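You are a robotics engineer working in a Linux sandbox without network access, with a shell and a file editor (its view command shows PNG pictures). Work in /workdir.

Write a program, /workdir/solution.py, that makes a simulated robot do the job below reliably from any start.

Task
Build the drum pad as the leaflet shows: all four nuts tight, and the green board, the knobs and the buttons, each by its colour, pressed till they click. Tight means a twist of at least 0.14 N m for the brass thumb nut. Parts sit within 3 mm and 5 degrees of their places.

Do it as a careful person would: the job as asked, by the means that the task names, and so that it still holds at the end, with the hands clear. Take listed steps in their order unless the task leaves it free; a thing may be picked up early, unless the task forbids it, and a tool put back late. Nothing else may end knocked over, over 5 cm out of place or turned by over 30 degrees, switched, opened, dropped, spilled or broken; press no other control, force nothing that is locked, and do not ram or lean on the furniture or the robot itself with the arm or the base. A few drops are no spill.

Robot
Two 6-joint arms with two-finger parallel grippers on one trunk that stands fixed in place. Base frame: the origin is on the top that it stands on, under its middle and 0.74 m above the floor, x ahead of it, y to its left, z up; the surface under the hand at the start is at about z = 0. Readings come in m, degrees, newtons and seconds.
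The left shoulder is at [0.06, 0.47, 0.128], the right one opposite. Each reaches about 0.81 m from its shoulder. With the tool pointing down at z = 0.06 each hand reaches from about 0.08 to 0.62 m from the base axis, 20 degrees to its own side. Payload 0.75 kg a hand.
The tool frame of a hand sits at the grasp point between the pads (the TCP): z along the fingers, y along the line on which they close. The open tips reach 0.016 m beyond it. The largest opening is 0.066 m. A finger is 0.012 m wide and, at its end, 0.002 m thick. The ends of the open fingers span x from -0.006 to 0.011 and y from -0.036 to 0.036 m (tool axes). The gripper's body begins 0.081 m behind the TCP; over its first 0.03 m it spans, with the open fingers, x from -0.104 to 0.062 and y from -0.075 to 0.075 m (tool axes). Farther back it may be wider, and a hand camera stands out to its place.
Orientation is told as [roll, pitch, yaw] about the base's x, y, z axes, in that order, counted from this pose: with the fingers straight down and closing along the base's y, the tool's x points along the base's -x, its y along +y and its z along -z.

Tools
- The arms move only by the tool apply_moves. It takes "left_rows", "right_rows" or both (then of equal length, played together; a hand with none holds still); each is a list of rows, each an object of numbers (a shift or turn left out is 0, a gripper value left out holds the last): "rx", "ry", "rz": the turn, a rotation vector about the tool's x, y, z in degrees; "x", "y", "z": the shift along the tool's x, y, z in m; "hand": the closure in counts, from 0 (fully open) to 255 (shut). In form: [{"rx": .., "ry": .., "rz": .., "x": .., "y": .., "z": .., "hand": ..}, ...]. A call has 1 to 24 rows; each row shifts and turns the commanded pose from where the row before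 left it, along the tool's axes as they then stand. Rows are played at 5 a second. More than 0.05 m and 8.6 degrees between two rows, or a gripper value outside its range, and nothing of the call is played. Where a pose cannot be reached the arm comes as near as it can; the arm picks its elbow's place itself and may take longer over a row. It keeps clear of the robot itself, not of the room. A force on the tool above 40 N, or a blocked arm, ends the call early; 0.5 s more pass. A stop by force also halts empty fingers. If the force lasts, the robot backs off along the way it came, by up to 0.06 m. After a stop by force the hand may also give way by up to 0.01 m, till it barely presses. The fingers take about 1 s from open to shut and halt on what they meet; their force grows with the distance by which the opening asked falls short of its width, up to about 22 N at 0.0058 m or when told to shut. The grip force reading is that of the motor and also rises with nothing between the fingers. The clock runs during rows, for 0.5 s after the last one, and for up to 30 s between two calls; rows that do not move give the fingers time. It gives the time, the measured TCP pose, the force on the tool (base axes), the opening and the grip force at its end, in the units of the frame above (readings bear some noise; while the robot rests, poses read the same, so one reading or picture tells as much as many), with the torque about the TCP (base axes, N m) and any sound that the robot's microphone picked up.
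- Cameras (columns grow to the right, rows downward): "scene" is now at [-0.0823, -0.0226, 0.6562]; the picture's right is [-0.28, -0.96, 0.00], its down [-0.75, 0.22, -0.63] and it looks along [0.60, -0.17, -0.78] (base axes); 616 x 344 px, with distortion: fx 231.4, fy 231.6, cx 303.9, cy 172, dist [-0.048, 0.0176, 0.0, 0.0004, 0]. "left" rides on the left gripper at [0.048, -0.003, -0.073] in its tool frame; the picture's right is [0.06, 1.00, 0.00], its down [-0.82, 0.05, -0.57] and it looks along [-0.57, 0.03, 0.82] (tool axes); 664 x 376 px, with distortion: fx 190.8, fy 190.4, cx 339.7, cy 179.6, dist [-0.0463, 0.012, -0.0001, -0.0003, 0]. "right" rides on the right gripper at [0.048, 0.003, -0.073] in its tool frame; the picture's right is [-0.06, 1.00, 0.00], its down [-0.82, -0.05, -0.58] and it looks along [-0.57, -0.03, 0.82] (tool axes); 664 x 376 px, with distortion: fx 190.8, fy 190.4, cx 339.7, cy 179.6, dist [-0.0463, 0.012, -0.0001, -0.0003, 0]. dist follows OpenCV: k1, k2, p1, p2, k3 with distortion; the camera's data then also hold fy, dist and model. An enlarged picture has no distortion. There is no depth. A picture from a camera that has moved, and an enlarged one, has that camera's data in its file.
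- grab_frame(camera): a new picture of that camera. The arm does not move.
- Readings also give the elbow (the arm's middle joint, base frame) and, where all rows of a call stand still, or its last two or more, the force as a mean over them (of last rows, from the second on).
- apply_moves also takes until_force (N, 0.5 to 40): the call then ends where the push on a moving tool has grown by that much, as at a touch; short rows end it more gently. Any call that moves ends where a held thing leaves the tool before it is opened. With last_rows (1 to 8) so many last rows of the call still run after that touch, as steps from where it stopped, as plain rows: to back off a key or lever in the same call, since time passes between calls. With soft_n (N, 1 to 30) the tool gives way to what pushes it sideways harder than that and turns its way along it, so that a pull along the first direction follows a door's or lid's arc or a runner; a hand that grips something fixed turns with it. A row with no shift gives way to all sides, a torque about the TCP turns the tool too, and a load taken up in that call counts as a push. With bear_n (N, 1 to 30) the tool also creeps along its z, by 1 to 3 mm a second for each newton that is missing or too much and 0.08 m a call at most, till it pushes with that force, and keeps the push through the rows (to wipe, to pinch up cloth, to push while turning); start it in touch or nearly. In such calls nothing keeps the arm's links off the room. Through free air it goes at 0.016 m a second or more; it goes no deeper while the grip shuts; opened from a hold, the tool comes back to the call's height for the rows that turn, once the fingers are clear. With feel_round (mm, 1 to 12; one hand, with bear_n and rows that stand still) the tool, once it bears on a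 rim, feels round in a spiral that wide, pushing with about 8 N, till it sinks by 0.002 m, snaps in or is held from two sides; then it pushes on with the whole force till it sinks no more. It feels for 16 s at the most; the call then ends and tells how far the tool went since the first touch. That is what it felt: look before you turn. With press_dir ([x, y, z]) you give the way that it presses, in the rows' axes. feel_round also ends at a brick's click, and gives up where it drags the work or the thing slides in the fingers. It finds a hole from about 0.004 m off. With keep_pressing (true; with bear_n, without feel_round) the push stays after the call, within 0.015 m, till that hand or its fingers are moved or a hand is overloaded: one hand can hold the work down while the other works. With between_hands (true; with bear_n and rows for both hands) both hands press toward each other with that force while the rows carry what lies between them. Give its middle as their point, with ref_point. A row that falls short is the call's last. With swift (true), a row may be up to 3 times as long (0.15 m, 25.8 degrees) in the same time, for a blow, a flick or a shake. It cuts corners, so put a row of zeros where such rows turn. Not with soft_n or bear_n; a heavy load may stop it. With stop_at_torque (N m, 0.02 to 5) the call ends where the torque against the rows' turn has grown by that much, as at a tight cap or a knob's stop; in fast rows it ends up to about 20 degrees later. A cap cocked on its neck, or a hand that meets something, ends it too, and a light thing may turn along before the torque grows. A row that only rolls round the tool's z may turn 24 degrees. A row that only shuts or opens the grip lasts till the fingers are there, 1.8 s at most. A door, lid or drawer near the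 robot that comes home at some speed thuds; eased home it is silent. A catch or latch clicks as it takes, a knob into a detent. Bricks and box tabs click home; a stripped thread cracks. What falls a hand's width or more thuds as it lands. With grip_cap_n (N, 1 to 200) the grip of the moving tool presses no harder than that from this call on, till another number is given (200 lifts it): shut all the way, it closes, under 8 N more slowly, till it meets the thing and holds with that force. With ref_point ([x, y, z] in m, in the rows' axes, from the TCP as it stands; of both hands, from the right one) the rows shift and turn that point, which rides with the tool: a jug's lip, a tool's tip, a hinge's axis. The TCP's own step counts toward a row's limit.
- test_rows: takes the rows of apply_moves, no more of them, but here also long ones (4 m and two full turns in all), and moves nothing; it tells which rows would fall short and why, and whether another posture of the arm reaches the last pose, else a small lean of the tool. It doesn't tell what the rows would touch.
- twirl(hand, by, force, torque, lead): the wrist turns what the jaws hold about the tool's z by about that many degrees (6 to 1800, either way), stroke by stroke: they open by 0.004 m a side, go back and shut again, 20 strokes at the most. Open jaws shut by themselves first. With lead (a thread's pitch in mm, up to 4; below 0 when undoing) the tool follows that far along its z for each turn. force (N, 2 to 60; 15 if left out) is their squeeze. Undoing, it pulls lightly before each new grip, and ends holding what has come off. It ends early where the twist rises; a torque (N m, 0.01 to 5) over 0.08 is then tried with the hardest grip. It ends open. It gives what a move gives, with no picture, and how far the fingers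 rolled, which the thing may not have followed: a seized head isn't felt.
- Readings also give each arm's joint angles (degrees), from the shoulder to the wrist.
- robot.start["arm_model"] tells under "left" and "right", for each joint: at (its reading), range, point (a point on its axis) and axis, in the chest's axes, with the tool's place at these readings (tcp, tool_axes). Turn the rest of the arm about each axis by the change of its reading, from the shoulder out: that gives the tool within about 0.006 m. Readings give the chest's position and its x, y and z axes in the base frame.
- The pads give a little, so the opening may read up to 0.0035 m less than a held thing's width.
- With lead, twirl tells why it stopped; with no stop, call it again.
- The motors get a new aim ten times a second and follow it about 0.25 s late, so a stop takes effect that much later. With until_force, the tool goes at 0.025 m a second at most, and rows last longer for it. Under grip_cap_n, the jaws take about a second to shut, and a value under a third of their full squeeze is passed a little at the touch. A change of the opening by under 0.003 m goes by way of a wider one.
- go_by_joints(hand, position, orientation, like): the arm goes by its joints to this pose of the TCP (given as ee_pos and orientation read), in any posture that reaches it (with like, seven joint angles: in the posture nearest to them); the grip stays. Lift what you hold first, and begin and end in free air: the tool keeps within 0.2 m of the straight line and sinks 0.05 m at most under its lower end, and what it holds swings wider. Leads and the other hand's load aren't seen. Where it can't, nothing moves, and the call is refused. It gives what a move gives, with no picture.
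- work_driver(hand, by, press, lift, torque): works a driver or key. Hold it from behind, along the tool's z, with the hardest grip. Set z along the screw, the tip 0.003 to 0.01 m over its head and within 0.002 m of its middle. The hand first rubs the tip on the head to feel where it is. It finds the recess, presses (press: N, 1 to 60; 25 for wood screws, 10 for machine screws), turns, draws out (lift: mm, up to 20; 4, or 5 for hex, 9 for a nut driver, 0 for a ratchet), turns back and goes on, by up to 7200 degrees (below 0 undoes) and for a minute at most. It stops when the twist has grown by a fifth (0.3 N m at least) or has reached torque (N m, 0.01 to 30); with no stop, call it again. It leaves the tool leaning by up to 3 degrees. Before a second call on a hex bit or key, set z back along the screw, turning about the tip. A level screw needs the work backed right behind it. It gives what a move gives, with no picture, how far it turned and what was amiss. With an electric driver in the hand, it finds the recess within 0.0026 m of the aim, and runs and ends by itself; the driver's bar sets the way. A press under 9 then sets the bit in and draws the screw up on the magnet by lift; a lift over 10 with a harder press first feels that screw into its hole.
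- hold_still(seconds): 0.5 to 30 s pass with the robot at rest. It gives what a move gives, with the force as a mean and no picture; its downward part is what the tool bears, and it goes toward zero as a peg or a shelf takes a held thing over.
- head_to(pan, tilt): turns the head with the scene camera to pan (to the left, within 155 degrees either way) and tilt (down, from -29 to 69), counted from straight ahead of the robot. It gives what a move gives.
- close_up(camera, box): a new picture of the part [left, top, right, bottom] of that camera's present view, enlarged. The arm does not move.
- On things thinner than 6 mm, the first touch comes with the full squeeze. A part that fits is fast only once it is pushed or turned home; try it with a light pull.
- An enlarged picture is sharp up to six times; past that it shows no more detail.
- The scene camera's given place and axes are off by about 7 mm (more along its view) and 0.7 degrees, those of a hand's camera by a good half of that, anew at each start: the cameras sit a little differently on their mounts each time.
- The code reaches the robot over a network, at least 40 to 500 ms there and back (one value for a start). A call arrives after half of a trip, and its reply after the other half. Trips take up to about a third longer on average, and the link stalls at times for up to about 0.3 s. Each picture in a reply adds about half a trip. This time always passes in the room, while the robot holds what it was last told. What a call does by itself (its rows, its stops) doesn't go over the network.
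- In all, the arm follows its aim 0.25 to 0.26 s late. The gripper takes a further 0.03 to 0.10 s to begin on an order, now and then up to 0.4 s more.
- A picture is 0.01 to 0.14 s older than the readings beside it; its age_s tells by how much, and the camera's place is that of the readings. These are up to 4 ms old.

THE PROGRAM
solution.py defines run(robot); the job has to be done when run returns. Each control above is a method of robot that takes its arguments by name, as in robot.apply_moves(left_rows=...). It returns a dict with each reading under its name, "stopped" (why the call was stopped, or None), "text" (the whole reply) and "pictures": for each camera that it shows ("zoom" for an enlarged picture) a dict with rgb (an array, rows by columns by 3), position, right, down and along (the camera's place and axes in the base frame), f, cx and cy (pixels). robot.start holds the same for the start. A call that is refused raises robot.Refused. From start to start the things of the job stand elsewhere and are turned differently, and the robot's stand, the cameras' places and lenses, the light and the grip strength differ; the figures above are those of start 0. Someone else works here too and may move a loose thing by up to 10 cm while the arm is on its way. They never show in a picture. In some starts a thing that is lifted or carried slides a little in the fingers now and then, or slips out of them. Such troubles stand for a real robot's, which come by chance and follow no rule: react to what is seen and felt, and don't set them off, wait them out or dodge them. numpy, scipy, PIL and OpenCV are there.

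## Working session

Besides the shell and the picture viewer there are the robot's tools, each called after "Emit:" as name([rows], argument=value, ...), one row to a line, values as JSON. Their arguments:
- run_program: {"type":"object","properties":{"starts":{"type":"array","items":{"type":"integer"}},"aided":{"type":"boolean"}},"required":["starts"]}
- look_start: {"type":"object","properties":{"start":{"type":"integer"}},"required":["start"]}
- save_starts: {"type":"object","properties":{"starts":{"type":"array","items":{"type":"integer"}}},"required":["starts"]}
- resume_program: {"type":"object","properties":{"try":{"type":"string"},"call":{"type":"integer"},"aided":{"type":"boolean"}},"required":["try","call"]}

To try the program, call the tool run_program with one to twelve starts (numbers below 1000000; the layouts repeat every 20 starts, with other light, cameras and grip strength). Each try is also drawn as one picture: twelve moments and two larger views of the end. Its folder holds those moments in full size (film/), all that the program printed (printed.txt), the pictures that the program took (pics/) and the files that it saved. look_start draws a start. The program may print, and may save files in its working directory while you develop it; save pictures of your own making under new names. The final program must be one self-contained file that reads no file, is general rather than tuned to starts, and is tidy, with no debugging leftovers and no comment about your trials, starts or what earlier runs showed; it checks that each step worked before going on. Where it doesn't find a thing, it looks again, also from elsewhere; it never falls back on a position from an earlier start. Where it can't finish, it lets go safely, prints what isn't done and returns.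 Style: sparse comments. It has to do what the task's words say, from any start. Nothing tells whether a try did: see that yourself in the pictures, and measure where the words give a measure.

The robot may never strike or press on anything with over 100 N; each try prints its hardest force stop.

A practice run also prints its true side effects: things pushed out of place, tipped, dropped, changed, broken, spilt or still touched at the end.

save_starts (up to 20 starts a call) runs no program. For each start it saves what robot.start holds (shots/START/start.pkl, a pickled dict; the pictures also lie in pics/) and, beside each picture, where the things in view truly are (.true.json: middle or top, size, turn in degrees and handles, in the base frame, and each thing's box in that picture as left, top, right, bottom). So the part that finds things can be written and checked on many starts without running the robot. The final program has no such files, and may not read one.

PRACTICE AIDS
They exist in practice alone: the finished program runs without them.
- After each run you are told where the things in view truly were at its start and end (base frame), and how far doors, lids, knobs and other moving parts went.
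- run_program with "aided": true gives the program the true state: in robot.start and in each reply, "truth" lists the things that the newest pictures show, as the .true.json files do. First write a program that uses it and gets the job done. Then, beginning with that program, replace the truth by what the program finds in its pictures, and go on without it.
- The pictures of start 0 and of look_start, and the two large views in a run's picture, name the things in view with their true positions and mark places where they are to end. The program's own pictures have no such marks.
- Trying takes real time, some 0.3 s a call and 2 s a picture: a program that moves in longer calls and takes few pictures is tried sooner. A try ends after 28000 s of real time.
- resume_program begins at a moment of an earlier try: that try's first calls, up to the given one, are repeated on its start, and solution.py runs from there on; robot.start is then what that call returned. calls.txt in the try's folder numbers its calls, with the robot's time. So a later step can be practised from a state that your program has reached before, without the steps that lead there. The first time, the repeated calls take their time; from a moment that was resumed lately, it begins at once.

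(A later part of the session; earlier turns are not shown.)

```bash
cd /workdir; cat tmp/s.sh; echo; tmp/s.sh 029_181 60 125 170; echo ------; tmp/s.sh 029_162 95 160 170; echo -----; tmp/s.sh 029_173 75 115 170
```

```text
#!/bin/sh
# s.sh RUN_START from to [width]
awk -v a=$2 -v b=$3 '$1>=a && $1<=b' /workdir/runs/$(echo $1 | sed 's/_/_start/')/say.txt | grep -v "stops so far: [0-9]*$" | sed 's/np.float64//g' | cut -c1-${4:-150}

60 88 look right 1.75 0.91 155.24 [0.1 -0.4 -0.2 -0.1 -0.1 0.0] True
62 91   creep [-0.5 -0.6 -2.6] miss [-0.9 -0.6 -1.0]
63 92   creep [0.9 0.6 1.0] miss [-0.3 0.5 -0.5]
64 94   press 0.87 [-0.0 0.3 2.5] [0.0 -1.2 1.8]
65 95   press 0 [-0.0 0.3 2.3] [-2.1 -3.5 0.5]
66 96   press 0.78 [-0.2 0.4 1.8] [-6.2 -8.3 0.2]
67 97    > apply_moves heard: snap
67 97   press 1.57 [0.3 0.4 0.5] [2.6 3.7 5.6]
68 98 ===== loudspeaker 0
68 98 grip speaker 1.29 ('right', 0, 20, (0.0), (0.3), 0.012) [41.8 45.6 67.5 2.0 46.7 -3.8]
70 101 look right 2.03 0.83 41.88 [-0.7 -0.9 0.1 -0.2 -0.2 0.1] True
71 101 note
71 101 examine speaker 0.73 [140.4 -139.1 18.6] 0.27 ERR[0.4 -0.1 1.6] tilt 0/0 foot 9 True
71 101 grip speaker 0.34 ('right', 0, 20, (0.0), (0.3), 0.012) [41.7 45.7 67.7 1.9 45.5 -3.4]
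73 107 closed 20.80 [0.3 0.6 1.2 -0.0 -0.0 -0.0]
75 108 hold 0.63 0.64 [0.8 -0.1 0.9 -0.1 0.0 0.1] [4.8 -0.1 13.8] 20.80 ERR[0.3 -0.3 0.9] tilt 0/0 foot 46
75 108 way in 0.15 [62.7 56.6 45.7 11.6 59.2 -33.4]
77 112 look right 1.70 0.88 112.34 [0.0 0.5 -0.1 0.2 0.1 -0.1] True
78 112 hold 0.65 0.65 [1.6 0.3 -2.3 0.1 -0.4 -0.0] [6.4 0.2 11.4] 20.80 ERR[-1.1 -1.1 2.3] tilt 0/0 foot 39
80 115   creep [0.3 -0.7 -1.9] miss [-0.9 -0.0 -0.6]
81 117   creep [0.9 0.0 0.6] miss [-0.5 0.5 -0.4]
82 118   creep [0.5 -0.5 0.4] miss [0.6 -0.2 0.3]
83 119   creep [-0.6 0.2 -0.3] miss [1.0 -0.2 0.2]
84 119 aimed [1.0 -0.2 7.7 -1.0 0.3 0.3] ERR[-0.2 -0.3 -0.7] tilt 1/2 foot 28
85 121   creep [-1.0 0.2 -4.9] miss [1.9 1.4 3.8]
85 121   at [1.9 1.4 6.6] 2.75 [-2.1 -4.1 0.5]
86 122   creep [-1.9 -1.4 -8.1] miss [-0.1 0.5 1.4]
86 122   at [-0.1 0.5 -0.1] -1.50 [3.4 7.7 4.3]
89 125 seated 0.56 0.58 [0.6 -1.9 5.2 0.6 -3.1 -0.3] ERR[-0.1 -3.1 4.7] tilt 3/0 foot 21
89 125 TROUBLE the loudspeaker isn't in its place
89 125 ===== loudspeaker 1
93 133 case 0.88 [0.0 0.0 0.0 0.0 -0.0 -0.0] 0.95 [-0.4 -0.0 0.0 0.0 -0.0 -0.0]
99 133 note
99 133 grip speaker 2.16 ('left', 0, 10, (-0.0), (0.1), 0.012) [-55.2 32.3 86.1 0.0 55.7 -25.7]
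101 146 look left 1.65 0.89 245.95 [0.2 -0.1 -0.2 -0.1 0.1 0.0] True
102 146 note
102 146 examine speaker 0.69 [-29.1 40.4 28.7] 0.16 ERR[0.9 -0.6 -0.3] tilt 0/0 foot 21 True
102 146 grip speaker 0.21 ('left', 0, 10, (-0.0), (0.1), 0.012) [-55.1 31.5 86.9 -0.8 54.8 -25.1]
104 152   creep [0.1 0.8 -1.6] miss [0.9 1.2 -0.3]
105 153   creep [-0.9 -1.2 0.3] miss [0.0 -0.2 0.1]
106 154 closed 20.80 [-0.4 0.5 -0.4 0.5 0.3 0.2]
108 156 hold 0.66 0.67 [0.2 -0.1 -0.5 0.1 -0.4 -0.0] [2.5 -0.0 11.2] 20.80 ERR[0.3 0.3 -0.2] tilt 0/0 foot 59
108 156 way in 0.05 [-55.2 32.1 86.2 -1.2 55.9 -24.2]
110 158 look left 1.57 0.78 98.96 [-0.2 0.1 -0.4 -0.3 0.1 0.2] True
111 158 hold 0.66 0.66 [0.2 -0.1 -0.5 0.2 -0.1 -0.0] [2.5 -0.1 11.2] 20.80 ERR[0.5 -0.5 0.1] tilt 0/1 foot 41
113 162   creep [0.8 -0.3 -1.5] miss [-0.2 0.4 0.4]
114 163   creep [0.2 -0.4 -0.4] miss [-0.3 0.7 0.2]
115 164   creep [0.3 -0.7 -0.2] miss [-0.4 0.6 -1.6]
116 165   creep [0.4 -0.6 1.6] miss [0.5 -0.6 1.0]
117 165 aimed [0.5 -0.6 8.5 0.7 0.3 0.0] ERR[0.4 -0.8 0.1] tilt 0/1 foot 29
118 167   creep [-0.5 0.6 -5.7] miss [0.1 -0.2 0.0]
118 167   at [0.1 -0.2 2.8] 2.75 [0.8 -1.4 3.0]
119 168   creep [-0.1 0.2 -4.3] miss [0.5 -0.8 1.6]
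119 168   at [0.5 -0.8 0.1] -1.50 [-0.7 -0.9 6.0]
122 171 seated 0.72 0.71 [0.1 -0.4 0.9 0.4 1.5 0.2] ERR[0.1 0.3 0.5] tilt 1/0 foot 21
122 171 ===== placed loudspeaker
122 171 ===== battery 0
122 171 grip battery 2.48 ('right', 0, 10, (4.71238898038469), (0.1), 0.012) [41.0 18.2 110.8 -9.0 45.0 60.7]
125 179 look right 1.97 0.97 32.26 [-0.4 -0.0 -0.5 0.0 0.1 0.1] True
------
95 162   creep [0.2 -0.1 -6.1] miss [-0.1 -0.0 1.3]
95 162   at [-0.1 -0.0 4.1] 2.75 [5.2 10.2 2.3]
96 164   creep [0.1 0.0 -5.6] miss [0.1 -0.5 4.9]
96 164   at [0.1 -0.5 3.4] -1.50 [2.9 4.6 6.6]
98 166 look right 1.55 0.85 99.06 [0.1 0.2 0.3 0.1 0.0 -0.1] True
99 166 hold 0.62 0.67 [-0.1 -0.1 -0.4 0.1 -0.1 -0.0] [5.0 -0.1 12.0] 21.00 ERR[-0.6 -1.9 1.3] tilt 0/2 foot 36
101 170   creep [-0.2 -0.6 -2.8] miss [0.0 0.0 -1.4]
102 172   creep [-0.0 -0.0 1.4] miss [0.1 -0.6 0.2]
103 173   creep [-0.1 0.6 -0.2] miss [0.7 -0.2 0.4]
104 174   creep [-0.7 0.2 -0.4] miss [0.6 0.1 0.4]
105 174 aimed [1.8 0.1 7.9 -0.0 0.1 -0.5] ERR[-0.5 -2.1 1.5] tilt 0/2 foot 26
106 177   creep [-0.6 -0.1 -5.1] miss [0.4 1.3 3.7]
106 177   at [0.4 1.3 6.5] 2.75 [3.7 6.9 5.6]
107 178   creep [-0.4 -1.3 -8.0] miss [0.4 2.3 7.3]
107 178   at [0.4 2.3 5.8] -1.50 [2.9 5.4 8.2]
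109 180 look right 1.55 0.88 96.48 [0.2 0.2 -0.1 0.0 -0.0 -0.1] True
110 180 hold 0.62 0.67 [0.2 0.0 -0.5 0.0 -0.0 -0.0] [5.0 -0.1 11.7] 21.00 ERR[-1.1 -2.3 0.9] tilt 0/3 foot 36
112 185   creep [-1.0 -0.5 -1.5] miss [0.4 -0.2 0.9]
113 186   creep [-0.4 0.2 -0.9] miss [0.5 0.7 0.9]
114 188   creep [-0.5 -0.7 -0.9] miss [-0.7 0.9 0.6]
115 189   creep [0.7 -0.9 -0.6] miss [-1.3 -0.1 -0.8]
116 189 aimed [-2.5 -0.1 6.7 -0.5 0.2 0.4] ERR[-0.7 -1.2 1.3] tilt 0/1 foot 25
117 191   creep [1.3 0.1 -4.0] miss [1.1 -0.5 1.0]
117 191   at [1.1 -0.5 3.7] 2.75 [-6.2 -12.9 1.3]
118 193   creep [-1.1 0.5 -5.2] miss [1.1 -0.1 3.4]
118 193   at [1.1 -0.1 1.9] -1.50 [4.1 8.9 4.0]
121 196 seated 0.54 0.59 [-0.2 1.3 4.0 9.1 -1.6 -0.1] ERR[-0.7 -1.2 3.5] tilt 9/0 foot 21
121 196 TROUBLE the loudspeaker isn't in its place
121 196 ===== loudspeaker 1
125 205 case 0.86 [-0.0 0.1 0.0 0.0 -0.0 -0.0] 0.95 [-0.5 0.1 0.0 0.0 -0.0 -0.1]
131 205 note
131 205 grip speaker 2.16 ('left', 0, 10, (-0.0), (0.1), 0.012) [-58.1 32.4 86.8 4.0 51.8 -21.5]
133 218 look left 1.69 0.91 246.03 [0.4 0.0 -0.0 -0.1 0.2 0.0] True
134 218 note
134 218 examine speaker 0.69 [-29.5 40.7 28.6] 0.29 ERR[0.5 -0.3 -0.4] tilt 0/0 foot 21 True
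134 218 grip speaker 0.23 ('left', 0, 10, (-0.0), (0.1), 0.012) [-58.4 31.3 88.2 4.1 50.1 -21.7]
136 226   creep [-1.2 -0.3 -2.0] miss [-0.5 0.9 -0.4]
137 227   creep [0.5 -0.9 0.4] miss [-0.2 -0.6 0.0]
138 229 closed 21.00 [0.5 -2.2 0.3 0.5 0.1 -0.1]
140 231 hold 0.69 0.71 [-0.6 0.1 -0.4 0.0 -0.5 -0.0] [4.2 0.1 11.6] 21.00 ERR[0.1 0.3 0.0] tilt 0/0 foot 59
140 231 way in 0.05 [-58.5 32.3 86.9 4.0 51.5 -22.2]
142 233 look left 1.57 0.76 104.51 [-0.2 0.1 -0.4 -0.3 -0.0 0.1] True
143 233 hold 0.71 0.71 [0.0 -0.0 -0.1 0.2 -0.1 -0.0] [4.2 0.1 11.4] 21.00 ERR[0.4 -0.2 0.2] tilt 0/0 foot 40
145 238   creep [-0.3 -0.9 -2.5] miss [-0.2 0.4 -1.2]
146 239   creep [0.2 -0.4 1.2] miss [-0.6 -0.6 -0.3]
147 241   creep [0.6 0.6 0.3] miss [-0.2 -1.0 0.7]
148 242   creep [0.2 1.0 -0.7] miss [1.4 -0.1 0.7]
149 242 aimed [1.4 -0.1 8.2 0.8 0.3 0.2] ERR[0.2 -0.2 -0.2] tilt 0/1 foot 28
150 244   creep [-1.4 0.1 -5.4] miss [1.5 -0.9 1.6]
150 244   at [1.5 -0.9 4.4] 2.75 [1.5 -2.1 2.6]
151 246   creep [-1.5 0.9 -5.9] miss [0.7 -0.3 2.0]
151 246   at [0.7 -0.3 0.5] -1.50 [-1.5 2.7 4.7]
154 249 seated 0.74 0.74 [0.7 -0.4 0.1 -0.7 0.2 0.3] ERR[0.5 -0.4 -0.3] tilt 0/0 foot 21
154 249 ===== placed loudspeaker
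154 249 ===== battery 0
154 249 grip battery 9.69 ('right', 1, -20, (3.141592653589793), (4.0), 0.012) [19.8 59.0 45.3 19.2 71.2 99.7]
157 259 look right 2.51 0.00 0.00 [0.0 0.0 0.0 0.0 0.0 0.0] False
158 259 note
158 259 examine battery 0.74 [236.8 -262.3 9.5] 2.17 ERR[-0.2 -1.3 1.5] tilt 2/0 foot 0 False
158 259 grip battery 7.63 ('right', 1, -20, (3.141592653589793), (4.0), 0.012) [20.5 57.0 48.7 17.5 67.4 98.9]
160 265   creep [-1.2 -0.9 -1.6] miss [-0.3 0.6 0.8]
-----
75 115 hold 0.63 0.64 [0.2 0.0 -0.3 -0.1 -0.1 0.0] [1.7 -0.1 11.2] 20.80 ERR[-0.3 0.1 -0.1] tilt 0/0 foot 42
77 119   creep [-0.9 -1.1 -2.2] miss [0.3 0.1 1.3]
78 120   creep [-0.3 -0.1 -1.3] miss [0.3 0.1 0.9]
79 121   creep [-0.3 -0.1 -0.9] miss [-0.3 -1.1 -1.7]
80 123   creep [0.3 1.1 1.7] miss [-0.1 -0.5 -0.2]
81 123 aimed [-0.1 -0.5 7.3 -0.5 0.3 0.4] ERR[-0.5 0.4 -0.1] tilt 0/1 foot 27
82 125   creep [0.1 0.5 -4.6] miss [0.4 0.3 -0.3]
82 125   at [0.4 0.3 2.4] 2.75 [-5.0 -8.7 -0.4]
83 126   creep [-0.4 -0.3 -3.9] miss [0.3 1.4 1.6]
83 126   at [0.3 1.4 0.1] -1.50 [5.0 7.5 5.6]
86 129 seated 0.69 0.57 [0.2 1.4 -0.6 1.0 -0.1 0.1] ERR[-0.2 1.1 -1.0] tilt 0/0 foot 21
86 129 ===== placed loudspeaker
86 129 ===== battery 0
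86 129 grip battery 1.64 ('right', 0, 5, (4.71238898038469), (0.3), 0.012) [19.9 40.2 76.7 5.4 57.0 -11.6]
88 134 look right 2.03 0.65 3.63 [0.4 0.0 0.2 -0.0 -0.0 -0.0] False
89 134 note
89 134 examine battery 0.71 [161.1 -330.9 10.2] 91.23 ERR[-0.9 5.1 -6.8] tilt 91/0 foot 9 False
89 134 grip battery inf None None
89 134 TROUBLE the battery can't be reached
89 134 ===== battery 1
93 142 case 0.90 [0.0 -0.0 0.0 0.0 -0.0 -0.0] 0.97 [-0.5 -0.1 0.0 0.0 -0.0 -0.1]
99 142 note battery 0.74 [ 171. -341.    8.] 0,
99 142 grip battery 2.68 ('right', 0, 5, (4.71238898038469), (0.3), 0.012) [20.0 40.3 76.6 5.0 57.1 -11.1]
101 151 look right 2.02 0.65 3.65 [0.5 0.1 0.3 -0.0 -0.0 -0.0] False
102 151 note
102 151 examine battery 0.76 [161.4 -336.4 18.7] 0.62 ERR[-0.6 -0.4 1.7] tilt 0/0 foot 9 False
102 151 grip battery 0.33 ('right', 0, 5, (4.71238898038469), (0.3), 0.012) [21.1 39.1 76.7 4.4 59.4 -9.8]
104 157   creep [-0.8 -0.9 -1.4] miss [-0.1 -0.2 0.4]
105 158 closed 24.80 [0.0 -0.2 0.3 -0.1 0.3 0.1]
107 160 hold 0.79 0.79 [-0.2 -0.2 0.4 0.8 -0.3 0.3] [2.8 -0.1 12.7] 24.80 ERR[-0.3 -0.4 0.8] tilt 1/0 foot 46
107 160 way in 0.10 [60.7 50.9 53.1 6.8 71.6 -31.8]
109 165 look right 1.59 0.83 194.08 [0.2 0.1 0.0 0.0 0.0 -0.0] True
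110 165 hold 0.78 0.78 [0.0 0.1 -0.1 -0.2 -0.0 -0.1] [2.9 0.0 12.5] 24.80 ERR[-0.8 0.2 0.2] tilt 0/1 foot 42
112 169   creep [-0.8 0.4 -1.0] miss [-0.1 0.2 -0.3]
113 169 aimed [-0.1 0.2 8.2 -0.0 0.2 0.2] ERR[-0.4 0.1 0.0] tilt 0/1 foot 29
114 171   creep [0.1 -0.2 -4.9] miss [-0.2 0.4 3.1]
114 171   at [-0.2 0.4 6.3] 3.25 [1.4 -0.3 1.4]
115 173   creep [0.2 -0.4 -7.8] miss [0.2 0.5 3.3]
115 173   at [0.2 0.5 1.8] -1.50 [1.2 2.5 1.8]
```

```bash
cd /workdir; cat src/j_plan.py; cat src/f_bench.py
```

```text
# ---------------------------------------------------------------- choosing grips

PAD = np.array([3, 0, 12]) * MM
HOVER, DETOUR = 0.045, 8
SET_DOWN_LEANS = np.arange(-33, 46, 3) * DEG


def cheapest(options, further):
    """The best of some pairs of a cost and a choice, where a further cost is dear to work out."""
    best = (np.inf, None)
    for cost, choice in sorted(options, key=lambda option: option[0]):
        if cost >= best[0]:
            break
        best = min(best, (cost + further(choice), choice), key=lambda option: option[0])
    return best


def raised(T, height):
    """A tool pose drawn back upward, but only along the faces of its fingers."""
    return shifted(T, unit(EZ - T[:3, 1] * T[2, 1]) * height)


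def strain(arm, T, hover):
    """The cost of a pose for the arm's joints."""
    q, above = arm.solve(T), arm.solve(raised(T, hover))
    leeway = min(arm.leeway(q), arm.leeway(above)) / DEG
    if leeway < 1 or norm(q - above) > 40 * DEG:
        return np.inf
    q, cramped = np.abs(q) / DEG, max(0, 0.25 - norm((T[:3, 3] - arm.shoulder)[:2]))
    return max(0, 20 - leeway) / 10 + (q[3] / 50) ** 2 + max(0, 30 - q[4]) / 10 + (q[5] / 110) ** 2 + cramped / 0.03


def crowding(T, width, bench, part):
    """The cost of how near the open hand comes to other things on its way down to a pose."""
    points, berth = hand_points(width)
    X = np.array([apply(raised(T, height), points) for height in (0, 0.012, 0.03)])
    blocks = [b for b in bench.walls + bench.part_blocks([part]) if b is not bench.floors[-1]]
    room = (distance(within(blocks, X, 0.02), X) - berth).min() / MM
    if room < 0 or (distance(bench.floors, X[0]) - berth).min() < 0:
        return np.inf
    apart = bench.clutter[:, None] - X[0][berth > 0.002]
    sunk = apart[..., 2][np.linalg.norm(apart[..., :2], axis=2) < 0.025].max(initial=-0.01) / MM + 10
    return max(0, 7 - room) ** 2 / 12 + sunk / 8


def grip_pose(point, turn, lean):
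    """The tool's pose in a part's frame."""
    return frame(turn_z(turn) @ turn_y(np.pi - lean), point) @ frame(None, -PAD)


def way_in(arm, part, in_hand, width, seat):
    """The cost and the tool pose with which an arm best brings a held part to its seat."""
    n, pose = part.kind.folds or 24, shifted(seat.pose(arm.bench), EZ * seat.drop)
    poses = [pose @ frame(turn_z(2 * np.pi * k / n)) @ inv(in_hand) for k in range(n)]
    return cheapest([(strain(arm, T, seat.entry + 0.018), T) for T in poses], lambda T: crowding(T, width + 0.009, arm.bench, part))


def falls_to(kind, in_hand, lean):
    """The lean of the tool that matches how a held part comes to rest, when it is let go at this lean."""
    while True:
        leans = lean + np.array([0, -3, 3]) * DEG
        k = np.argmin([kind.height(turn_y(np.pi - a) @ in_hand[:3, :3]) for a in leans])
        if k == 0:
            return lean
        lean = leans[k]


def righting(kind, in_hand):
    """The cost and the tool's lean with which a held part is set down most nearly upright, and its tilt then."""
    options = [(np.inf, 0, 0)]
    for lean in SET_DOWN_LEANS:
        low, high = (falls_to(kind, in_hand, lean + d * DEG) for d in (-12, 12))
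        if abs(low - high) < 7 * DEG and abs(low - lean) < 31 * DEG:
            tilt = angle_between(turn_y(np.pi - low) @ in_hand[:3, 2], EZ)
            options.append((5 * tilt + ((low - lean) / (12 * DEG)) ** 2 + ((lean - 6 * DEG) / (36 * DEG)) ** 4, lean, tilt))
    return min(options)


class Grip:
    def __init__(self, arm, pose, width, spare, key):
        self.arm, self.pose, self.width, self.opening, self.key = arm, pose, width, width + spare, key


def balking(grip):
    """The cost of fingers near the robot's stand, which the arm shuns by its own, skewed reckoning."""
    arm, (points, berth) = grip.arm, hand_points(grip.opening)
    room = distance(arm.bench.stand.blocks, apply(arm.link.pose(arm.solve(grip.pose)), points[berth < 0.002])).min() / MM
    return max(0, 14 - room) ** 2 / 12


def grips(arm, part):
    """The ways for an arm to take a part, each with its cost for the joints and the hold."""
    for k, (width, turn, point) in enumerate(part.kind.grips):
        if turn is None:
            downhill = inv(part.pose)[:3, :3] @ (heading(arm.bearing(part.middle)) if part.tilt % np.pi < 0.1 else EZ)
            turns = np.arctan2(downhill[1], downhill[0]) + np.arange(18) * 20 * DEG
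        else:
            turns = np.array([turn, turn + 180]) * DEG
        tips = np.array([(x, s * (width / 2 + 0.006), 0.016) for x in (-0.002, 0.0095) for s in (1, -1)])
        points, berth = hand_points(width)
        for lean in range(-180, 180, 5):
            for a in turns:
                T = part.pose @ grip_pose(point, a, lean * DEG)
                if T[2, 2] > -0.68 or abs(T[2, 1]) > 0.5:
                    continue
                cost = strain(arm, T, HOVER) + 2 * k + (T[2, 1] / 0.35) ** 2 + ((-T[2, 0] - 0.15) / 0.55) ** 4
                if cost < np.inf:
                    lift = max(0, 1.5 * MM + max(arm.bench.level(tip) - tip[2] for tip in apply(T, tips)))
                    if lift < 0.005 and distance(part.blocks(), apply(T, points[berth > 0.002])).min() > 0.008:
                        for spare, extra in ((0.012, 0), (0.006, 2)):
                            yield cost + extra + 200 * lift, Grip(arm, raised(T, lift), width, spare, (arm, k, lean, a * bool(part.kind.folds)))


def best_grip(arms, part, seat):
    """The grip that brings a part to its seat at least cost, if need be by setting it down on the way."""
    bench, onward = arms[0].bench, {}

    def further(grip):
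        if grip.key not in onward:
            arm, k, lean, turn = grip.key
            in_hand = inv(grip_pose(part.kind.grips[k][2], turn, lean * DEG))
            cost, _, tilt = righting(part.kind, in_hand)
            staged = DETOUR + cost if tilt < max(part.tilt - 20 * DEG, 10 * DEG) else np.inf
            direct = way_in(arm, part, in_hand, grip.width, seat)[0] if -30 <= lean <= 40 else np.inf
            onward[grip.key] = min(staged, direct + ((lean - 13) / 20) ** 2)
        if onward[grip.key] == np.inf:
            return np.inf
        return onward[grip.key] + crowding(grip.pose, grip.opening, bench, part) + balking(grip)

    options = []
    for arm in arms:
        now = arm.pose
        there = norm(now[:3, 3] - part.middle) < 0.09
        for cost, grip in grips(arm, part):
            swing = norm(offset(grip.pose, now)[3:]) / (20 * DEG) if there else 1
            options.append((cost + min(swing, 1) + arm.parked, grip))
    cost, grip = cheapest(options, further)
    say("grip", part.kind.name, cost, grip and (grip.key[0].side, *grip.key[1:], round(onward[grip.key], 1), round(grip.opening - grip.width, 3)), grip and grip.arm.solve(grip.pose) / DEG)  #dbg
    return grip


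def way_down(arm, part, taker):
    """The tool pose for setting a held part on a free spot of the mat, from where taker can go on."""
    bench, kind = arm.bench, part.kind
    _, lean, tilt = righting(kind, part.in_hand)
    spots = np.array([(x, y, MAT_TOP) for x in range(-135, 140, 30) for y in range(-300, 301, 30)]) * MM
    room = distance(bench.walls + bench.floors[2:] + bench.part_blocks([part]), spots + 0.008 * EZ) - kind.radius
    far = sum(np.maximum(np.linalg.norm((spots - a.shoulder)[:, :2], axis=1) - 0.5, 0) for a in {arm, arm if tilt > 0.3 else taker})
    costs = 40 * far + 3 * np.linalg.norm(spots - part.middle, axis=1) + (np.maximum(0.05 - room, 0) / 0.02) ** 2
    options = []
    for k in np.argsort(np.where(room > 0.012, costs, np.inf))[:25]:
        for turn in np.arange(-150, 151, 30) * DEG:
            T = arm.over(spots[k], lean, turn)
            pose = T @ part.in_hand
            T = shifted(T, spots[k] + EZ * kind.height(pose[:3, :3]) - apply(pose, kind.middle))
            options.append((costs[k] + strain(arm, T, HOVER), (T, turn)))

    def further(choice):
        T, turn = choice
        cost = crowding(T, arm.width + 0.014, bench, part)
        if tilt < 0.3 or cost == np.inf:
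            return cost
        again = [arm.over(apply(T, PAD), a * DEG, turn + np.pi * ((a > 0) == (lean > 0))) @ frame(None, -PAD) for a in (42, -30)]
        return cost + cheapest([(strain(arm, P, HOVER), P) for P in again], lambda P: crowding(P, arm.width + 0.014, bench, part))[0]

    cost, choice = cheapest(options, further)
    say("way down", cost, lean / DEG, tilt / DEG, choice and choice[0][:3, 3] / MM, choice and arm.solve(choice[0]) / DEG)  #dbg
    if choice is None:
        raise Trouble("there is no room to set the %s down" % kind.name)
    return choice[0]


# ---------------------------------------------------------------- what stands on the bench

class Trouble(Exception):
    """A step didn't work out."""


def distance(blocks, X):
    """How far each point is from the nearest of the boxes and drums; negative inside."""
    nearest = np.full(X.shape[:-1], 1.0)
    for B, half in blocks:
        a = (X - B[:3, 3]) @ B[:3, :3]
        if len(half) == 2:
            a = np.stack([np.hypot(a[..., 0], a[..., 1]), a[..., 2]], -1)
        d = np.abs(a) - half
        nearest = np.minimum(nearest, np.linalg.norm(np.maximum(d, 0), axis=-1) + np.minimum(d.max(-1), 0))
    return nearest


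def within(blocks, X, margin):
    """Those of the blocks that may come within a margin of the points."""
    apart = spatial.distance.cdist([B[:3, 3] for B, _ in blocks], X.reshape(-1, 3)).min(1)
    return [b for b, d in zip(blocks, apart) if d < b[1].sum() + margin]


@cache
def hand_points(width):
    """Points on the fingers, the gripper's body and its camera, and the extra berth that each needs."""
    points = [(x, s * (width / 2 / MM + thick), 16 - t, 0.05 * t) for t in (0, 6, 13, 21, 31, 45, 62, 80)
              for x in (-2 - 0.35 * t, 3.7, 9.5 + 0.2 * t) for s in (1, -1) for thick in (0, 2 + 0.4 * t)]
    points += [(x, y, z, 8) for x in np.linspace(-104, 62, 6) for y in np.linspace(-75, 75, 5) for z in (-81, -135)
               if z == -81 or abs(y) == 75 or x in (-104, 62)]
    points += [(x, y, -62, 6) for x in (36, 64) for y in (-22, 22)] + [(0, 0, -200, 60)]
    points = np.array(points) * MM
    return points[:, :3], points[:, 3]


class Bench:
    """The landmarks, the fixed obstacles and the parts. base, case and lid are the poses of the robot,
    the case and the fitted plate. blanks are finds that came to nothing at a close look. strayed is
    the kind of a part that may have come to lie anywhere, also in or on the case."""

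    def __init__(self, shoulders):
        self.shoulders = shoulders
        self.stand = block(0, 0, (30,), 0, 500).at(frame(turn_y(-11 * DEG))) + block(0, 0, (58,), 0, 25)
        for x, y, _ in np.array(shoulders) / MM:
            self.stand += block(x, y, (104,), 0, 14) + block(x, y, (66,), 0, 150)
        self.base, self.case, self.lid, self.parts = np.eye(4), np.eye(4), None, []
        self.clutter, self.sounds, self.blanks, self.strayed = np.zeros((0, 3)), [], [], None
        self.arrange()
        self.floors, self.walls = self.floors[:1], self.stand.blocks

    def arrange(self):
        """Takes up new poses of the robot, the case or the plate."""
        leaflet = block(0, 0, (8, 213), 0, 305).at(frame(turn_y(29 * DEG), (0.2, 0, 0)))
        floors = block(0, 0, (2000, 2000), -500, 0.15) + block(0, 0, np.add(MAT_HALF, 4), -50, MAT_TOP + 0.15)
        floors += block(0, 0, (80, 100), 0, CASE_FLOOR + 0.15).at(self.case)
        case, lid, self.holders = case_outside().at(self.case), Edges(), []
        if self.lid is None:
            self.work, self.holders = case + case_inside().at(self.case), (battery_bay() + speaker_ring()).at(self.case).blocks
        else:
            self.work, lid = Edges(blocks=case.blocks) + PLATE.shape.at(self.lid), Edges(blocks=PLATE.blocks).at(self.lid)
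        studs = sum((block(x, y, (2.6,), 0, STUD_TOP) for x, y in STUDS), Edges()).at(self.case)
        self.landmarks = mat_shape() + self.work
        self.floors, self.walls = (floors + lid).blocks, (self.stand.at(self.base) + leaflet + battens() + case + studs + lid).blocks

    def move_case(self, pose, lid_change):
        for part in self.parts:
            if part.placed:
                part.pose = pose @ inv(self.case) @ part.pose
        self.case, self.lid = pose, None if self.lid is None else lid_change @ self.lid
        self.arrange()

    def level(self, point):
        """The height of what lies under a point."""
        return max(B[2, 3] + half[2] for B, half in self.floors if (np.abs(apply(inv(B), point))[:2] < half[:2]).all())

    def over_case(self, point, margin):
        return all(np.abs(apply(inv(self.case), point)[:2]) < np.array([0.08, 0.1]) + margin)

    def loose(self, kind=None):
        return [part for part in self.parts if not part.placed and part.in_hand is None and kind in (None, part.kind)]

    def forget(self, part):
        self.parts = [other for other in self.parts if other is not part]

    def discount(self, part):
        self.forget(part)
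        self.blanks.append(part)

    def in_reach(self, point):
        return min(norm((apply(self.base, shoulder) - point)[:2]) for shoulder in self.shoulders) < 0.72 and point[0] < 0.33

    def take_in(self, seen):
        """Adds parts that were just seen, and drops the records that they outdate."""
        stale = [old for old in self.loose() if not any(old.overlaps(part) for part in seen)]
        self.parts = [old for old in self.parts if old in stale or old not in self.loose()] + seen
        for kind in {part.kind for part in seen}:
            apart = {old: min(norm(old.middle - part.middle) for part in seen if part.kind is kind) for old in stale if old.kind is kind}
            surplus = sum(part.kind is kind for part in self.parts) - kind.count
            for old in sorted(apart, key=apart.get)[:max(surplus, 0)]:
                self.forget(old)

    def listen(self, reply):
        for row in reply["text"].splitlines():
            if row.startswith("heard:"):
                self.sounds += [sound.strip() for sound in row[6:].split(",")]
        return reply

    def part_blocks(self, without=()):
        return [b for part in self.parts if part not in without for b in part.blocks()]

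    def obstacles(self, *without):
        return self.floors + self.walls + self.part_blocks(without)

    def sight(self):
        return self.landmarks + Edges(blocks=self.part_blocks())
```

```bash
cd /workdir; for r in runs/02[5-9]_*; do awk -v r=$(basename $r) '/===== loudspeaker 0/{f=1} f&&/ grip speaker/{g=$6} f&&/seated/{print r, g, $0; exit}' $r/say.txt 2>/dev/null; done | cut -c1-160
```

```text
025_start121 ('right', 104 131 seated 0.67 0.62 [-0.2 1.0 -0.3 0.6 -0.1 0.3] ERR[-0.4 0.7 -0.7] tilt 0/0 foot 21
025_start123 ('right', 173 225 seated 0.66 0.61 [0.4 1.2 0.4 0.9 0.3 -0.1] ERR[0.1 -0.1 -0.0] tilt 0/0 foot 21
025_start125 ('right', 78 135 seated 0.62 0.54 [0.2 1.1 0.2 0.4 -1.0 0.1] ERR[-0.2 0.8 -0.2] tilt 1/0 foot 21
025_start129 ('right', 91 116 seated 0.72 0.68 [-0.3 0.7 0.1 0.2 -0.2 -0.0] ERR[-0.6 0.5 -0.3] tilt 0/0 foot 21
025_start130 ('right', 85 133 seated 0.73 0.59 [0.7 0.8 0.2 0.7 -0.2 0.4] ERR[0.3 0.5 -0.2] tilt 0/0 foot 21
025_start132 ('right', 87 135 seated 0.72 0.68 [-0.4 0.8 -0.1 0.9 -0.4 0.0] ERR[-0.7 0.4 -0.5] tilt 0/0 foot 21
025_start133 ('right', 87 113 seated 0.64 0.60 [0.1 1.1 -0.1 0.8 -0.6 0.3] ERR[-0.3 0.7 -0.5] tilt 0/0 foot 21
025_start135 ('right', 87 147 seated 0.63 0.58 [0.4 1.4 -0.1 0.7 -0.1 -0.0] ERR[0.0 0.1 -0.5] tilt 0/0 foot 21
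025_start136 ('right', 84 111 seated 0.65 0.58 [0.2 1.2 -0.0 -0.2 -0.2 -0.1] ERR[-0.3 1.0 -0.4] tilt 0/0 foot 21
025_start137 ('right', 83 116 seated 0.61 0.57 [0.5 1.0 0.3 0.8 -0.9 0.1] ERR[0.2 -0.3 -0.1] tilt 1/0 foot 21
025_start138 ('right', 87 129 seated 0.70 0.60 [-0.1 1.0 0.1 0.5 0.0 0.3] ERR[-0.4 -0.2 -0.3] tilt 0/0 foot 21
025_start139 ('right', 91 139 seated 0.63 0.52 [0.2 1.2 0.2 0.1 -0.4 0.0] ERR[-0.3 1.0 -0.2] tilt 0/0 foot 21
027_start140 ('right', 182 234 seated 0.73 0.72 [0.6 0.4 0.6 0.9 0.0 -0.1] ERR[0.2 0.1 0.2] tilt 0/0 foot 21
027_start141 ('right', 138 195 seated 0.66 0.57 [0.3 1.6 0.6 5.7 -0.4 0.0] ERR[-0.1 0.7 0.2] tilt 5/0 foot 21
027_start144 ('right', 168 217 seated 0.71 0.67 [-0.2 1.0 0.6 0.0 0.7 0.1] ERR[-0.3 -0.2 0.2] tilt 0/0 foot 21
027_start146 ('right', 179 261 seated 0.60 0.65 [0.0 2.2 2.3 3.8 -0.2 -0.0] ERR[0.9 1.5 1.9] tilt 3/0 foot 21
027_start150 ('right', 141 221 seated 0.69 0.60 [1.0 1.0 0.3 0.7 -1.0 0.0] ERR[-0.6 0.8 -0.1] tilt 1/0 foot 21
027_start154 ('right', 131 174 seated 0.62 0.61 [0.2 1.6 -0.3 0.7 0.1 0.0] ERR[-0.1 0.3 -0.7] tilt 0/0 foot 21
029_start162 ('right', 121 196 seated 0.54 0.59 [-0.2 1.3 4.0 9.1 -1.6 -0.1] ERR[-0.7 -1.2 3.5] tilt 9/0 foot 21
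029_start172 ('right', 92 151 seated 0.69 0.63 [-0.1 0.5 -0.3 0.4 0.6 -0.1] ERR[-0.3 1.2 -0.7] tilt 0/0 foot 21
029_start173 ('right', 86 129 seated 0.69 0.57 [0.2 1.4 -0.6 1.0 -0.1 0.1] ERR[-0.2 1.1 -1.0] tilt 0/0 foot 21
029_start174 ('right', 103 128 seated 0.64 0.59 [0.5 1.8 0.1 0.9 -0.8 -0.2] ERR[-0.1 0.4 -0.3] tilt 1/0 foot 21
029_start175 ('right', 95 136 seated 0.65 0.61 [0.5 0.9 0.1 0.7 -0.7 0.3] ERR[0.1 0.6 -0.3] tilt 0/0 foot 21
029_start176 ('right', 87 146 seated 0.65 0.56 [-0.2 0.9 -0.3 0.1 -0.3 0.4] ERR[-0.5 0.7 -0.7] tilt 0/0 foot 21
029_start177 ('right', 91 144 seated 0.67 0.55 [0.1 1.1 0.3 1.1 0.1 0.3] ERR[-0.2 -0.2 -0.1] tilt 1/0 foot 21
029_start178 ('right', 85 124 seated 0.71 0.69 [-0.0 0.7 -0.1 0.6 -0.2 0.1] ERR[-0.5 0.5 -0.5] tilt 0/0 foot 21
029_start179 ('right', 104 143 seated 0.63 0.53 [-0.4 1.7 0.4 -0.2 -0.5 0.0] ERR[-0.8 0.5 -0.0] tilt 0/0 foot 21
029_start180 ('right', 97 131 seated 0.69 0.60 [0.6 1.0 0.1 0.7 -0.6 -0.0] ERR[0.2 0.8 -0.3] tilt 0/0 foot 21
029_start181 ('right', 89 125 seated 0.56 0.58 [0.6 -1.9 5.2 0.6 -3.1 -0.3] ERR[-0.1 -3.1 4.7] tilt 3/0 foot 21
029_start183 ('right', 88 121 seated 0.75 0.61 [0.5 1.5 0.2 0.1 -0.2 -0.1] ERR[0.1 0.3 -0.2] tilt 0/0 foot 21
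```

```bash
cd /workdir; cat src/i_find.py; cat src/e_parts.py | sed -n 60,153p
```

```text
# ---------------------------------------------------------------- finding parts in pictures

LIKELY, CERTAIN = 0.39, 0.55


def edge_field(pic):
    """At each pixel the direction of the edge there, as a doubled angle, fading out where it is faint."""
    gx, gy = slopes(pic.lab)
    field = np.dstack([(gx * gx - gy * gy).sum(2), 2 * (gx * gy).sum(2)])
    field *= (~pic.hidden / (np.linalg.norm(field, axis=2) + 6.0))[..., None]
    return cv2.GaussianBlur(field, (0, 0), 0.8)


def best_shift(pic, field, shape, T, reach):
    """How well a shape matches within reach pixels of pose T, and the pose at which it does."""
    _, uv, normal, _, _, weight = traced(pic, shape, inv(pic.cam) @ T)
    corner = np.clip(uv.round().astype(int) - reach, 0, pic.w - 2 * reach - 1)
    windows = np.lib.stride_tricks.sliding_window_view(field, (2 * reach + 1,) * 2, (0, 1))[corner[:, 1], corner[:, 0]]
    doubled = np.stack([normal[:, 0] ** 2 - normal[:, 1] ** 2, 2 * normal[:, 0] * normal[:, 1]], 1)
    match = np.tensordot(np.float32(doubled * weight[:, None]), windows, 2) / (weight.sum() + 12)
    v, u = np.unravel_index(match.argmax(), match.shape)
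    return match[v, u], shifted(T, pic.cam[:3, :2] @ [u - reach, v - reach] * norm(T[:3, 3] - pic.cam[:3, 3]) / pic.f[0])


def silhouette(pic, hulls):
    mask = np.zeros((pic.h, pic.w), np.uint8)
    for hull in hulls:
        cv2.fillConvexPoly(mask, cv2.convexHull(np.int32(pic.pixels(hull).round())), 1)
    return mask > 0


def refine(pic, kind, pose, prior, blocks=()):
    """Fits a part near a pose, first by its colour's edges and then by any."""
    views, centre, cover = [(pic, pic.cam)], frame(None, kind.middle), Edges(blocks=blocks).at(inv(pose))
    rough = fit(views, (kind.shape + cover).at(inv(centre)), pose @ centre, prior, [4, 3, 2.5])
    found = fit(views, (kind.plain + cover).at(inv(centre)), pose @ centre, prior, [2, 1.5, 1.5], guess=rough.pose)
    return Part(kind, found.pose @ inv(centre), found.share * found.count / (found.count + 10))


def patch_of(pic, kind, point, slack, blocks, detail=1.0, decoys=()):
    """The part of a picture round a place where a part may be, less the decoys and the blocks in front."""
    patch = pic.patch(point, kind.radius + slack + 6 * kind.grain, kind.grain / detail)
    eye = patch.cam[:3, 3]
    for masks, depth in (([b for b in blocks if b[0][2, 3] + b[1][-1] > point[2]], 1), (decoys, 2)):
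        sightline = np.linspace(eye, eye + depth * (point - eye), 40 * depth)
        masks = [b for b in masks if distance([b], sightline).min() < kind.radius + slack + 0.01]
        if masks:
            X = apply(patch.cam, patch.rays(np.dstack(np.mgrid[:patch.h, :patch.w][::-1])) * depth * norm(point - eye))
            patch.hidden |= ndimage.binary_dilation(behind(masks, X.reshape(-1, 3), eye).reshape(patch.h, patch.w))
    return patch


def at_height(eye, point, z):
    return eye + (point - eye) * (eye[2] - z) / (eye[2] - point[2])


def perches(kind, point, eye, bench):
    """The places where a part may be that is seen toward a point."""
    levels = np.array([30, 42, CASE_TOP] if bench.lid is None else [49, 58]) * MM if kind is bench.strayed else []
    places = [at_height(eye, point, level + kind.middle[2]) for level in levels]
    places = [point] + [there for there in places if bench.over_case(there, 0.5 * kind.radius)]
    return [there for there in places if not behind(bench.walls, there[None] + 0.015 * EZ, eye)[0]]


def locate(pic, kind, point, slack, bench, known=None):
    """The part of this kind that best explains the picture within slack of a point.

    A known part is sought more thoroughly, and is more readily taken to lie as it did.
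    A strayed part may lie at any tilt, and on the case at any height.
    """
    strayed = kind is bench.strayed
    perched = strayed and bench.over_case(point, 0.5 * kind.radius)
    decoys = [] if known else bench.holders + bench.part_blocks(bench.loose())
    patch = patch_of(pic, kind, point, slack, bench.walls + (bench.part_blocks([known]) if known else []), decoys=decoys)
    field, eye, reach, tries = edge_field(patch), patch.cam[:3, 3], int(slack / kind.grain), []
    slants = (20,) * (strayed or kind is BOARD) if kind.folds else (25, 50, 130, 155) * (strayed or bool(known))
    for tilt in kind.rests + slants:
        poses = [kind.at(R, point if perched else at_height(eye, point, bench.level(point) + kind.height(R))) for R in kind.attitudes(tilt)]
        tries += sorted((best_shift(patch, field, kind.shape, T, reach) for T in poses), key=lambda t: -t[0])[:2]
    if known:
        tries.append(best_shift(patch, field, kind.shape, known.pose, reach))
    best = max(match for match, _ in tries)
    if best < 0.25:
        return Part(kind, tries[0][1])

    def fitted(poses):
        return [judged(patch, field, refine(patch, kind, T, spread((10, 10, 8 if known or kind.folds else 2), 15))) for T in poses]

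    def credit(part):
        same = bool(known and known.examined and angle_between(part.pose[:3, 2], known.pose[:3, 2]) < 20 * DEG)
        return part.merit + 0.04 * same + 0.01 * np.cos(part.tilt) - 0.003 * min(12, *abs(part.tilt / DEG - np.array(kind.rests)))

    parts = fitted(T for match, T in tries if match > 0.65 * best)
    for _ in range(2 if known else strayed):
        pose = max(parts, key=credit).pose
        parts += fitted(best_shift(patch, field, kind.shape, T, 4)[1] for T in kind.tipped(pose, 14 * DEG) + [pose])
    first = max(parts, key=credit)
    second = max((p for p in parts if angle_between(p.pose[:3, 2], first.pose[:3, 2]) > 40 * DEG), key=credit, default=None)
    if known and second and credit(second) > credit(first) - 0.12:
        parts = [first, second]
        closer = np.array([rested(pic, part, bench).merit for part in parts])
        for part, lack in zip(parts, closer.max() - closer):
            part.merit -= lack
    for p in parts: p.credit = credit(p)  #dbg
    max(parts, key=credit).__dict__.update(patch=patch, match=best, rivals=parts)  #dbg
    return max(parts, key=credit)


def judged(patch, field, part):
    """Rates a fitted part by the directions of the picture's edges as well, and by its colour."""
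    kind = part.kind
    inside = silhouette(patch, [apply(part.pose, hull) for hull in kind.hulls])
    shown = inside & ~patch.hidden
    coloured = kind.colour(to_lab(patch.rgb)[shown]).sum() / max(shown.sum(), 0.6 * inside.sum(), 1)
    part.merit = (part.merit + best_shift(patch, field, kind.shape, part.pose, 0)[0]) / 2 * min(coloured / kind.coloured, 1)
    return part


def rested(pic, part, bench):
    """Refits a part in more detail, as lying still on the bench if it nearly does."""
    kind, R = part.kind, part.pose[:3, :3]
    slant = min(np.array(kind.rests) * DEG - part.tilt, key=abs)
    lies = abs(slant) < (3 if kind.folds else 11) * DEG
    pose = kind.at(rot(unit(np.cross(EZ, R[:, 2])) * slant * lies) @ R, part.middle)
    steps = np.linspace(-9, 5, 71)[:, None] * MM * unit(part.middle - pic.cam[:3, 3])
    gaps = np.abs(distance(bench.floors, apply(pose, kind.corners) + steps[:, None]).min(1))
    touches = gaps.min() < 0.2 * MM
    prior = spread((3, 3, pic.height_doubt / MM if touches else 3), (0.5, 0.5, 5) if lies and not kind.folds else 5)
    patch = patch_of(pic, kind, part.middle, 0.004, bench.walls, 1.7)
    return judged(patch, edge_field(patch), refine(patch, kind, shifted(pose, steps[gaps.argmin()] * touches), prior))


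def near_pose(pic, kind, poses, prior, blocks=(), slack=0.006):
    """The part as found within slack of one of these poses."""
    patch = patch_of(pic, kind, apply(poses[0], kind.middle), slack, [])
    field = edge_field(patch)
    tries = [best_shift(patch, field, kind.shape + Edges(blocks=blocks).at(inv(T)), T, int(slack / kind.grain)) for T in poses]
    rough = max((refine(patch, kind, T, prior, blocks) for T in poses[:1] + [T for _, T in tries]), key=lambda part: part.merit)
    fine = refine(patch_of(pic, kind, rough.middle, 0.004, [], 1.7), kind, rough.pose, prior, blocks)
    return Part(kind, fine.pose, rough.merit)


class TopView:
    """Pictures laid together on a level grid at the height of the parts."""

    def __init__(self, pics, centre, radius):
        self.pics, self.grain = pics, 1.8 * MM
        n = int(radius / self.grain)
        self.grid = centre + np.dstack([*np.mgrid[-n:n + 1, -n:n + 1], np.zeros((2 * n + 1,) * 2)]) * self.grain
        self.lab, self.source = np.zeros(self.grid.shape, np.float32), np.zeros(self.grid.shape[:2], int)
        best = np.full(self.source.shape, -np.inf)
        for k, pic in enumerate(pics):
            uv = pic.pixels(self.grid)
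            margin = np.minimum(uv, [pic.w, pic.h] - uv).min(2)
            better = margin > best
            self.lab[better], self.source[better], best[better] = sample(pic.lab, uv)[better], k, margin[better]

    def spots(self, kind, tone, radius):
        """Places of a kind's colour that stand out from nearly all sides, the clearest first, each with its picture."""
        size = radius * MM / self.grain
        skip = int(size / 6) + 1
        lab, size = self.lab[::skip, ::skip], size / skip
        like = np.float32(kind.colour(lab))
        value = np.float32(lab @ unit(tone)) if tone else 50 * like
        outer = cv2.GaussianBlur(value, (0, 0), size / 4)
        around = [np.roll(outer, np.int32(np.round(1.8 * size * heading(a)[:2])), (0, 1)) for a in np.arange(8) * 45 * DEG]
        lead = cv2.GaussianBlur(value, (0, 0), size / 2) - np.sort(around, 0)[-3:].mean(0)
        lead *= cv2.GaussianBlur(like, (0, 0), size / 2 + 1) > 0.06
        peaks = np.argwhere((lead == ndimage.maximum_filter(lead, int(2 * size) + 5)) & (lead > 2.5))
        for i, j in peaks[np.argsort(-lead[tuple(peaks.T)])] * skip:
            if self.pics[self.source[i, j]].sees(self.grid[i, j]):
                yield self.pics[self.source[i, j]], self.grid[i, j]

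    def clutter(self, bench):
        """Points that cover whatever large thing lies on the bare bench, at a guess of its height."""
        bare = (np.abs(self.grid[..., :2]) > np.add(MAT_HALF, 12) * MM).any(2)
        odd = bare & (np.linalg.norm(self.lab[..., 1:] - np.median(self.lab[bare][:, 1:], 0), axis=2) > 13)
        depth = (ndimage.distance_transform_edt(ndimage.binary_closing(odd, iterations=3)) * self.grain)[::8, ::8]
        points = self.grid[::8, ::8] * [1, 1, 0] + EZ * np.minimum(depth + 0.015, 0.06)[..., None]
        points = points[depth > 0.02]
        return points[~behind(bench.walls, points * [1, 1, 0] + 0.01 * EZ, self.pics[0].cam[:3, 3])]


def search(pics, kinds, centre, radius, bench, patience=5):
    """The loose parts of these kinds that the pictures show round a place."""
    view, fixed, found = TopView(pics, centre, radius), [part for part in bench.parts if part not in bench.loose()], []
    for kind in kinds:
        wanted, tried = kind.count - sum(part.kind is kind for part in fixed), []
        taken = [b for part in fixed + [p for p in found if p.merit > CERTAIN] for b in part.blocks()]
        spots = [[(pic, point, perches(kind, point, pic.cam[:3, 3], bench)) for pic, point in islice(view.spots(kind, *cue), 40)]
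                 for cue in kind.cues]
        rows = [[spot for spot in row if spot[2] and distance(taken, np.array(spot[2])).min() > 0.004 and bench.in_reach(spot[1])]
                [:wanted + patience] for row in spots]
        for pic, point, places in filter(None, chain(*zip_longest(*rows))):
            certain = [part for part in found if part.kind is kind and part.merit > CERTAIN]
            if len(certain) >= wanted:
                break
            if all(norm((point - other)[:2]) > 0.5 * kind.radius for other in tried + [part.middle for part in certain]):
                tried.append(point)
                part = max((locate(pic, kind, there, 0.45 * kind.radius + 0.008, bench) for there in places), key=lambda p: p.merit)
                misses = sum(blank.kind is kind and blank.overlaps(part) for blank in bench.blanks)
                if part.merit > LIKELY + 0.15 * misses and not any(part.overlaps(other) for other in certain + fixed):
                    found.append(part)
    kept = []
    for part in sorted(found, key=lambda p: -p.merit):
        if sum(other.kind is part.kind for other in kept + fixed) < part.kind.count and not any(part.overlaps(other) for other in kept):
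            kept.append(part)
    return kept
def tinted(first, last, chroma):
    """A test for Lab colours with a hue from first to last degrees and at least that chroma."""
    def test(lab):
        hue = np.degrees(np.arctan2(lab[..., 2], lab[..., 1]))
        return ((hue - first) % 360 < last - first) & (np.hypot(lab[..., 1], lab[..., 2]) > chroma)
    return test


def grey(lab):
    return np.clip((24 - np.hypot(lab[..., 1], lab[..., 2])) / 20, 0, 1)


class Kind:
    """A kind of part, with its origin in the middle of its underside.

    grips lists the width between the fingers, the hand's turn about the part (None: any) and the point held.
    cues lists the tones (None: its colour) and radii of the spots by which it stands out.
    colour tests its pixels, and coloured is the share of them that should pass.
    rests lists the tilts at which it lies still; folds is how many turns of it look alike (0: all).
    A part that is hued is fitted to the edges of its own colour alone.
    """

    def __init__(self, name, count, shape, height, grips, cues, colour, coloured=0.75, rests=(0,), folds=0, hued=False, slab=Edges()):
        self.name, self.count, self.rests, self.folds = name, count, rests, folds
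        self.shape, self.plain, self.blocks = shape, shape if hued else shape.plain(), shape.blocks + slab.blocks
        self.grips = [(width * MM, turn, np.array(point) * MM) for width, turn, point in grips]
        self.cues, self.colour, self.coloured, self.middle = cues, colour, coloured, EZ * height / 2 * MM
        rim = np.array([heading(a) for a in np.arange(12) * 30 * DEG])
        box = np.array([(x, y, 0) for x in (-1, 0, 1) for y in np.linspace(-1, 1, 5)])
        self.hulls = [np.vstack([apply(B, (rim * half[0] if len(half) == 2 else box * half) + s * half[-1] * EZ)
                                 for s in (1, -1)]) for B, half in self.blocks]
        self.corners = np.vstack(self.hulls + [2 * self.middle])
        self.radius = np.linalg.norm(self.corners - self.middle, axis=1).max()
        self.grain = np.sqrt(self.radius / 0.012) * 0.5 * MM

    def height(self, R):
        """How high its middle is when it lies on something, turned by R."""
        return -((self.corners - self.middle) @ R[2]).min()

    def at(self, R, middle):
        return frame(R, middle - R @ self.middle)

    def tipped(self, T, angle):
        return [self.at(rot(heading(a) * angle) @ T[:3, :3], apply(T, self.middle)) for a in np.arange(6) * 60 * DEG]

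    def attitudes(self, tilt):
        """Rotations with a tilt in degrees, so closely spaced that a fit can start from one of them."""
        span = 2 * np.pi / (self.folds or 1)
        n = int(span * (1 if self.folds else 0.7 * np.sin(tilt * DEG)) * self.radius / (5 * self.grain)) + 1
        axes = [heading(a * DEG) for a in range(0, 360, 60)] if self.folds and tilt not in self.rests else [EY]
        return [turn_z(span * k / n) @ rot(axis * tilt * DEG) for k in range(n) for axis in axes]


def button_kind(name, count, tone, *hues):
    return Kind(name + " button", count, button_shape(tone), 28, [(29, None, (0, 0, 21))], [(None, 13), (tone, 13)], tinted(*hues),
                rests=(0, 78, 180))


YELLOW_BUTTON, GREEN_BUTTON = button_kind("yellow", 2, YELLOW, 62, 110, 11), button_kind("green", 1, GREEN, 115, 185, 14)
RED_BUTTON, BLUE_BUTTON = button_kind("red", 2, RED, 0, 50, 22), button_kind("blue", 1, BLUE, 262, 293, 15)
NUT = Kind("nut", 4, nut_shape(), 13, [(22, None, (0, 0, 8.5))], [(BRASS, 9), (DARKER, 2.7)], tinted(50, 150, 5), rests=(0, 90, 180))
KNOB = Kind("knob", 2, knob_shape(), 17, [(21, None, (0, 0, 10))], [(None, 10), (DARKER, 9), (BLUE, 10)], grey, 0.55, (0, 90, 180))
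SPEAKER = Kind("speaker", 1, speaker_shape(), 16, [(22, None, (0, 0, 12.5)), (40, None, (0, 0, 2))],
               [(None, 17), (DARKER, 8), (BLUE, 17), (LIGHTER, 15)], grey, 0.45, (0, 124, 180))
BATTERY = Kind("battery", 1, battery_shape(), 16.5, [(26, 90, (0, 0, 13.5)), (48, 0, (0, 0, 13.5))], [(None, 27)],
               tinted(288, 350, 10), 0.38, (0, 90), 2, hued=True)
BOARD = Kind("board", 1, board_shape(), 43, [(20, 90, (0, 0, 9.5)), (34, 0, (0, 0, 9.5))], [(None, 55)],
             tinted(115, 185, 12), 0.42, folds=2)
PLATE = Kind("plate", 1, plate_shape(), 15, [(21, 90, (30, 0, 10.5))], [(None, 80), (DARKER, 20)], grey, 0.45,
             folds=1, slab=block(0, 0, (80, 100), 0, PLATE_THICK))
KINDS = [PLATE, BOARD, GREEN_BUTTON, RED_BUTTON, BLUE_BUTTON, BATTERY, SPEAKER, YELLOW_BUTTON, KNOB, NUT]


class Part:
    """merit tells how well it explained its picture. in_hand is its pose in the tool's frame while it is held."""

    def __init__(self, kind, pose, merit=0.0):
        self.kind, self.pose, self.merit = kind, pose, merit
        self.in_hand, self.examined, self.placed, self.failures = None, False, False, 0

    @property
    def middle(self):
        return apply(self.pose, self.kind.middle)

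    @property
    def tilt(self):
        return angle_between(self.pose[:3, 2], EZ)

    def blocks(self):
        return [(self.pose @ B, half) for B, half in self.kind.blocks]

    def overlaps(self, other):
        inside = min(distance(self.blocks(), other.middle), distance(other.blocks(), self.middle))
        return inside < 0.005 or norm(self.middle - other.middle) < 0.015
```

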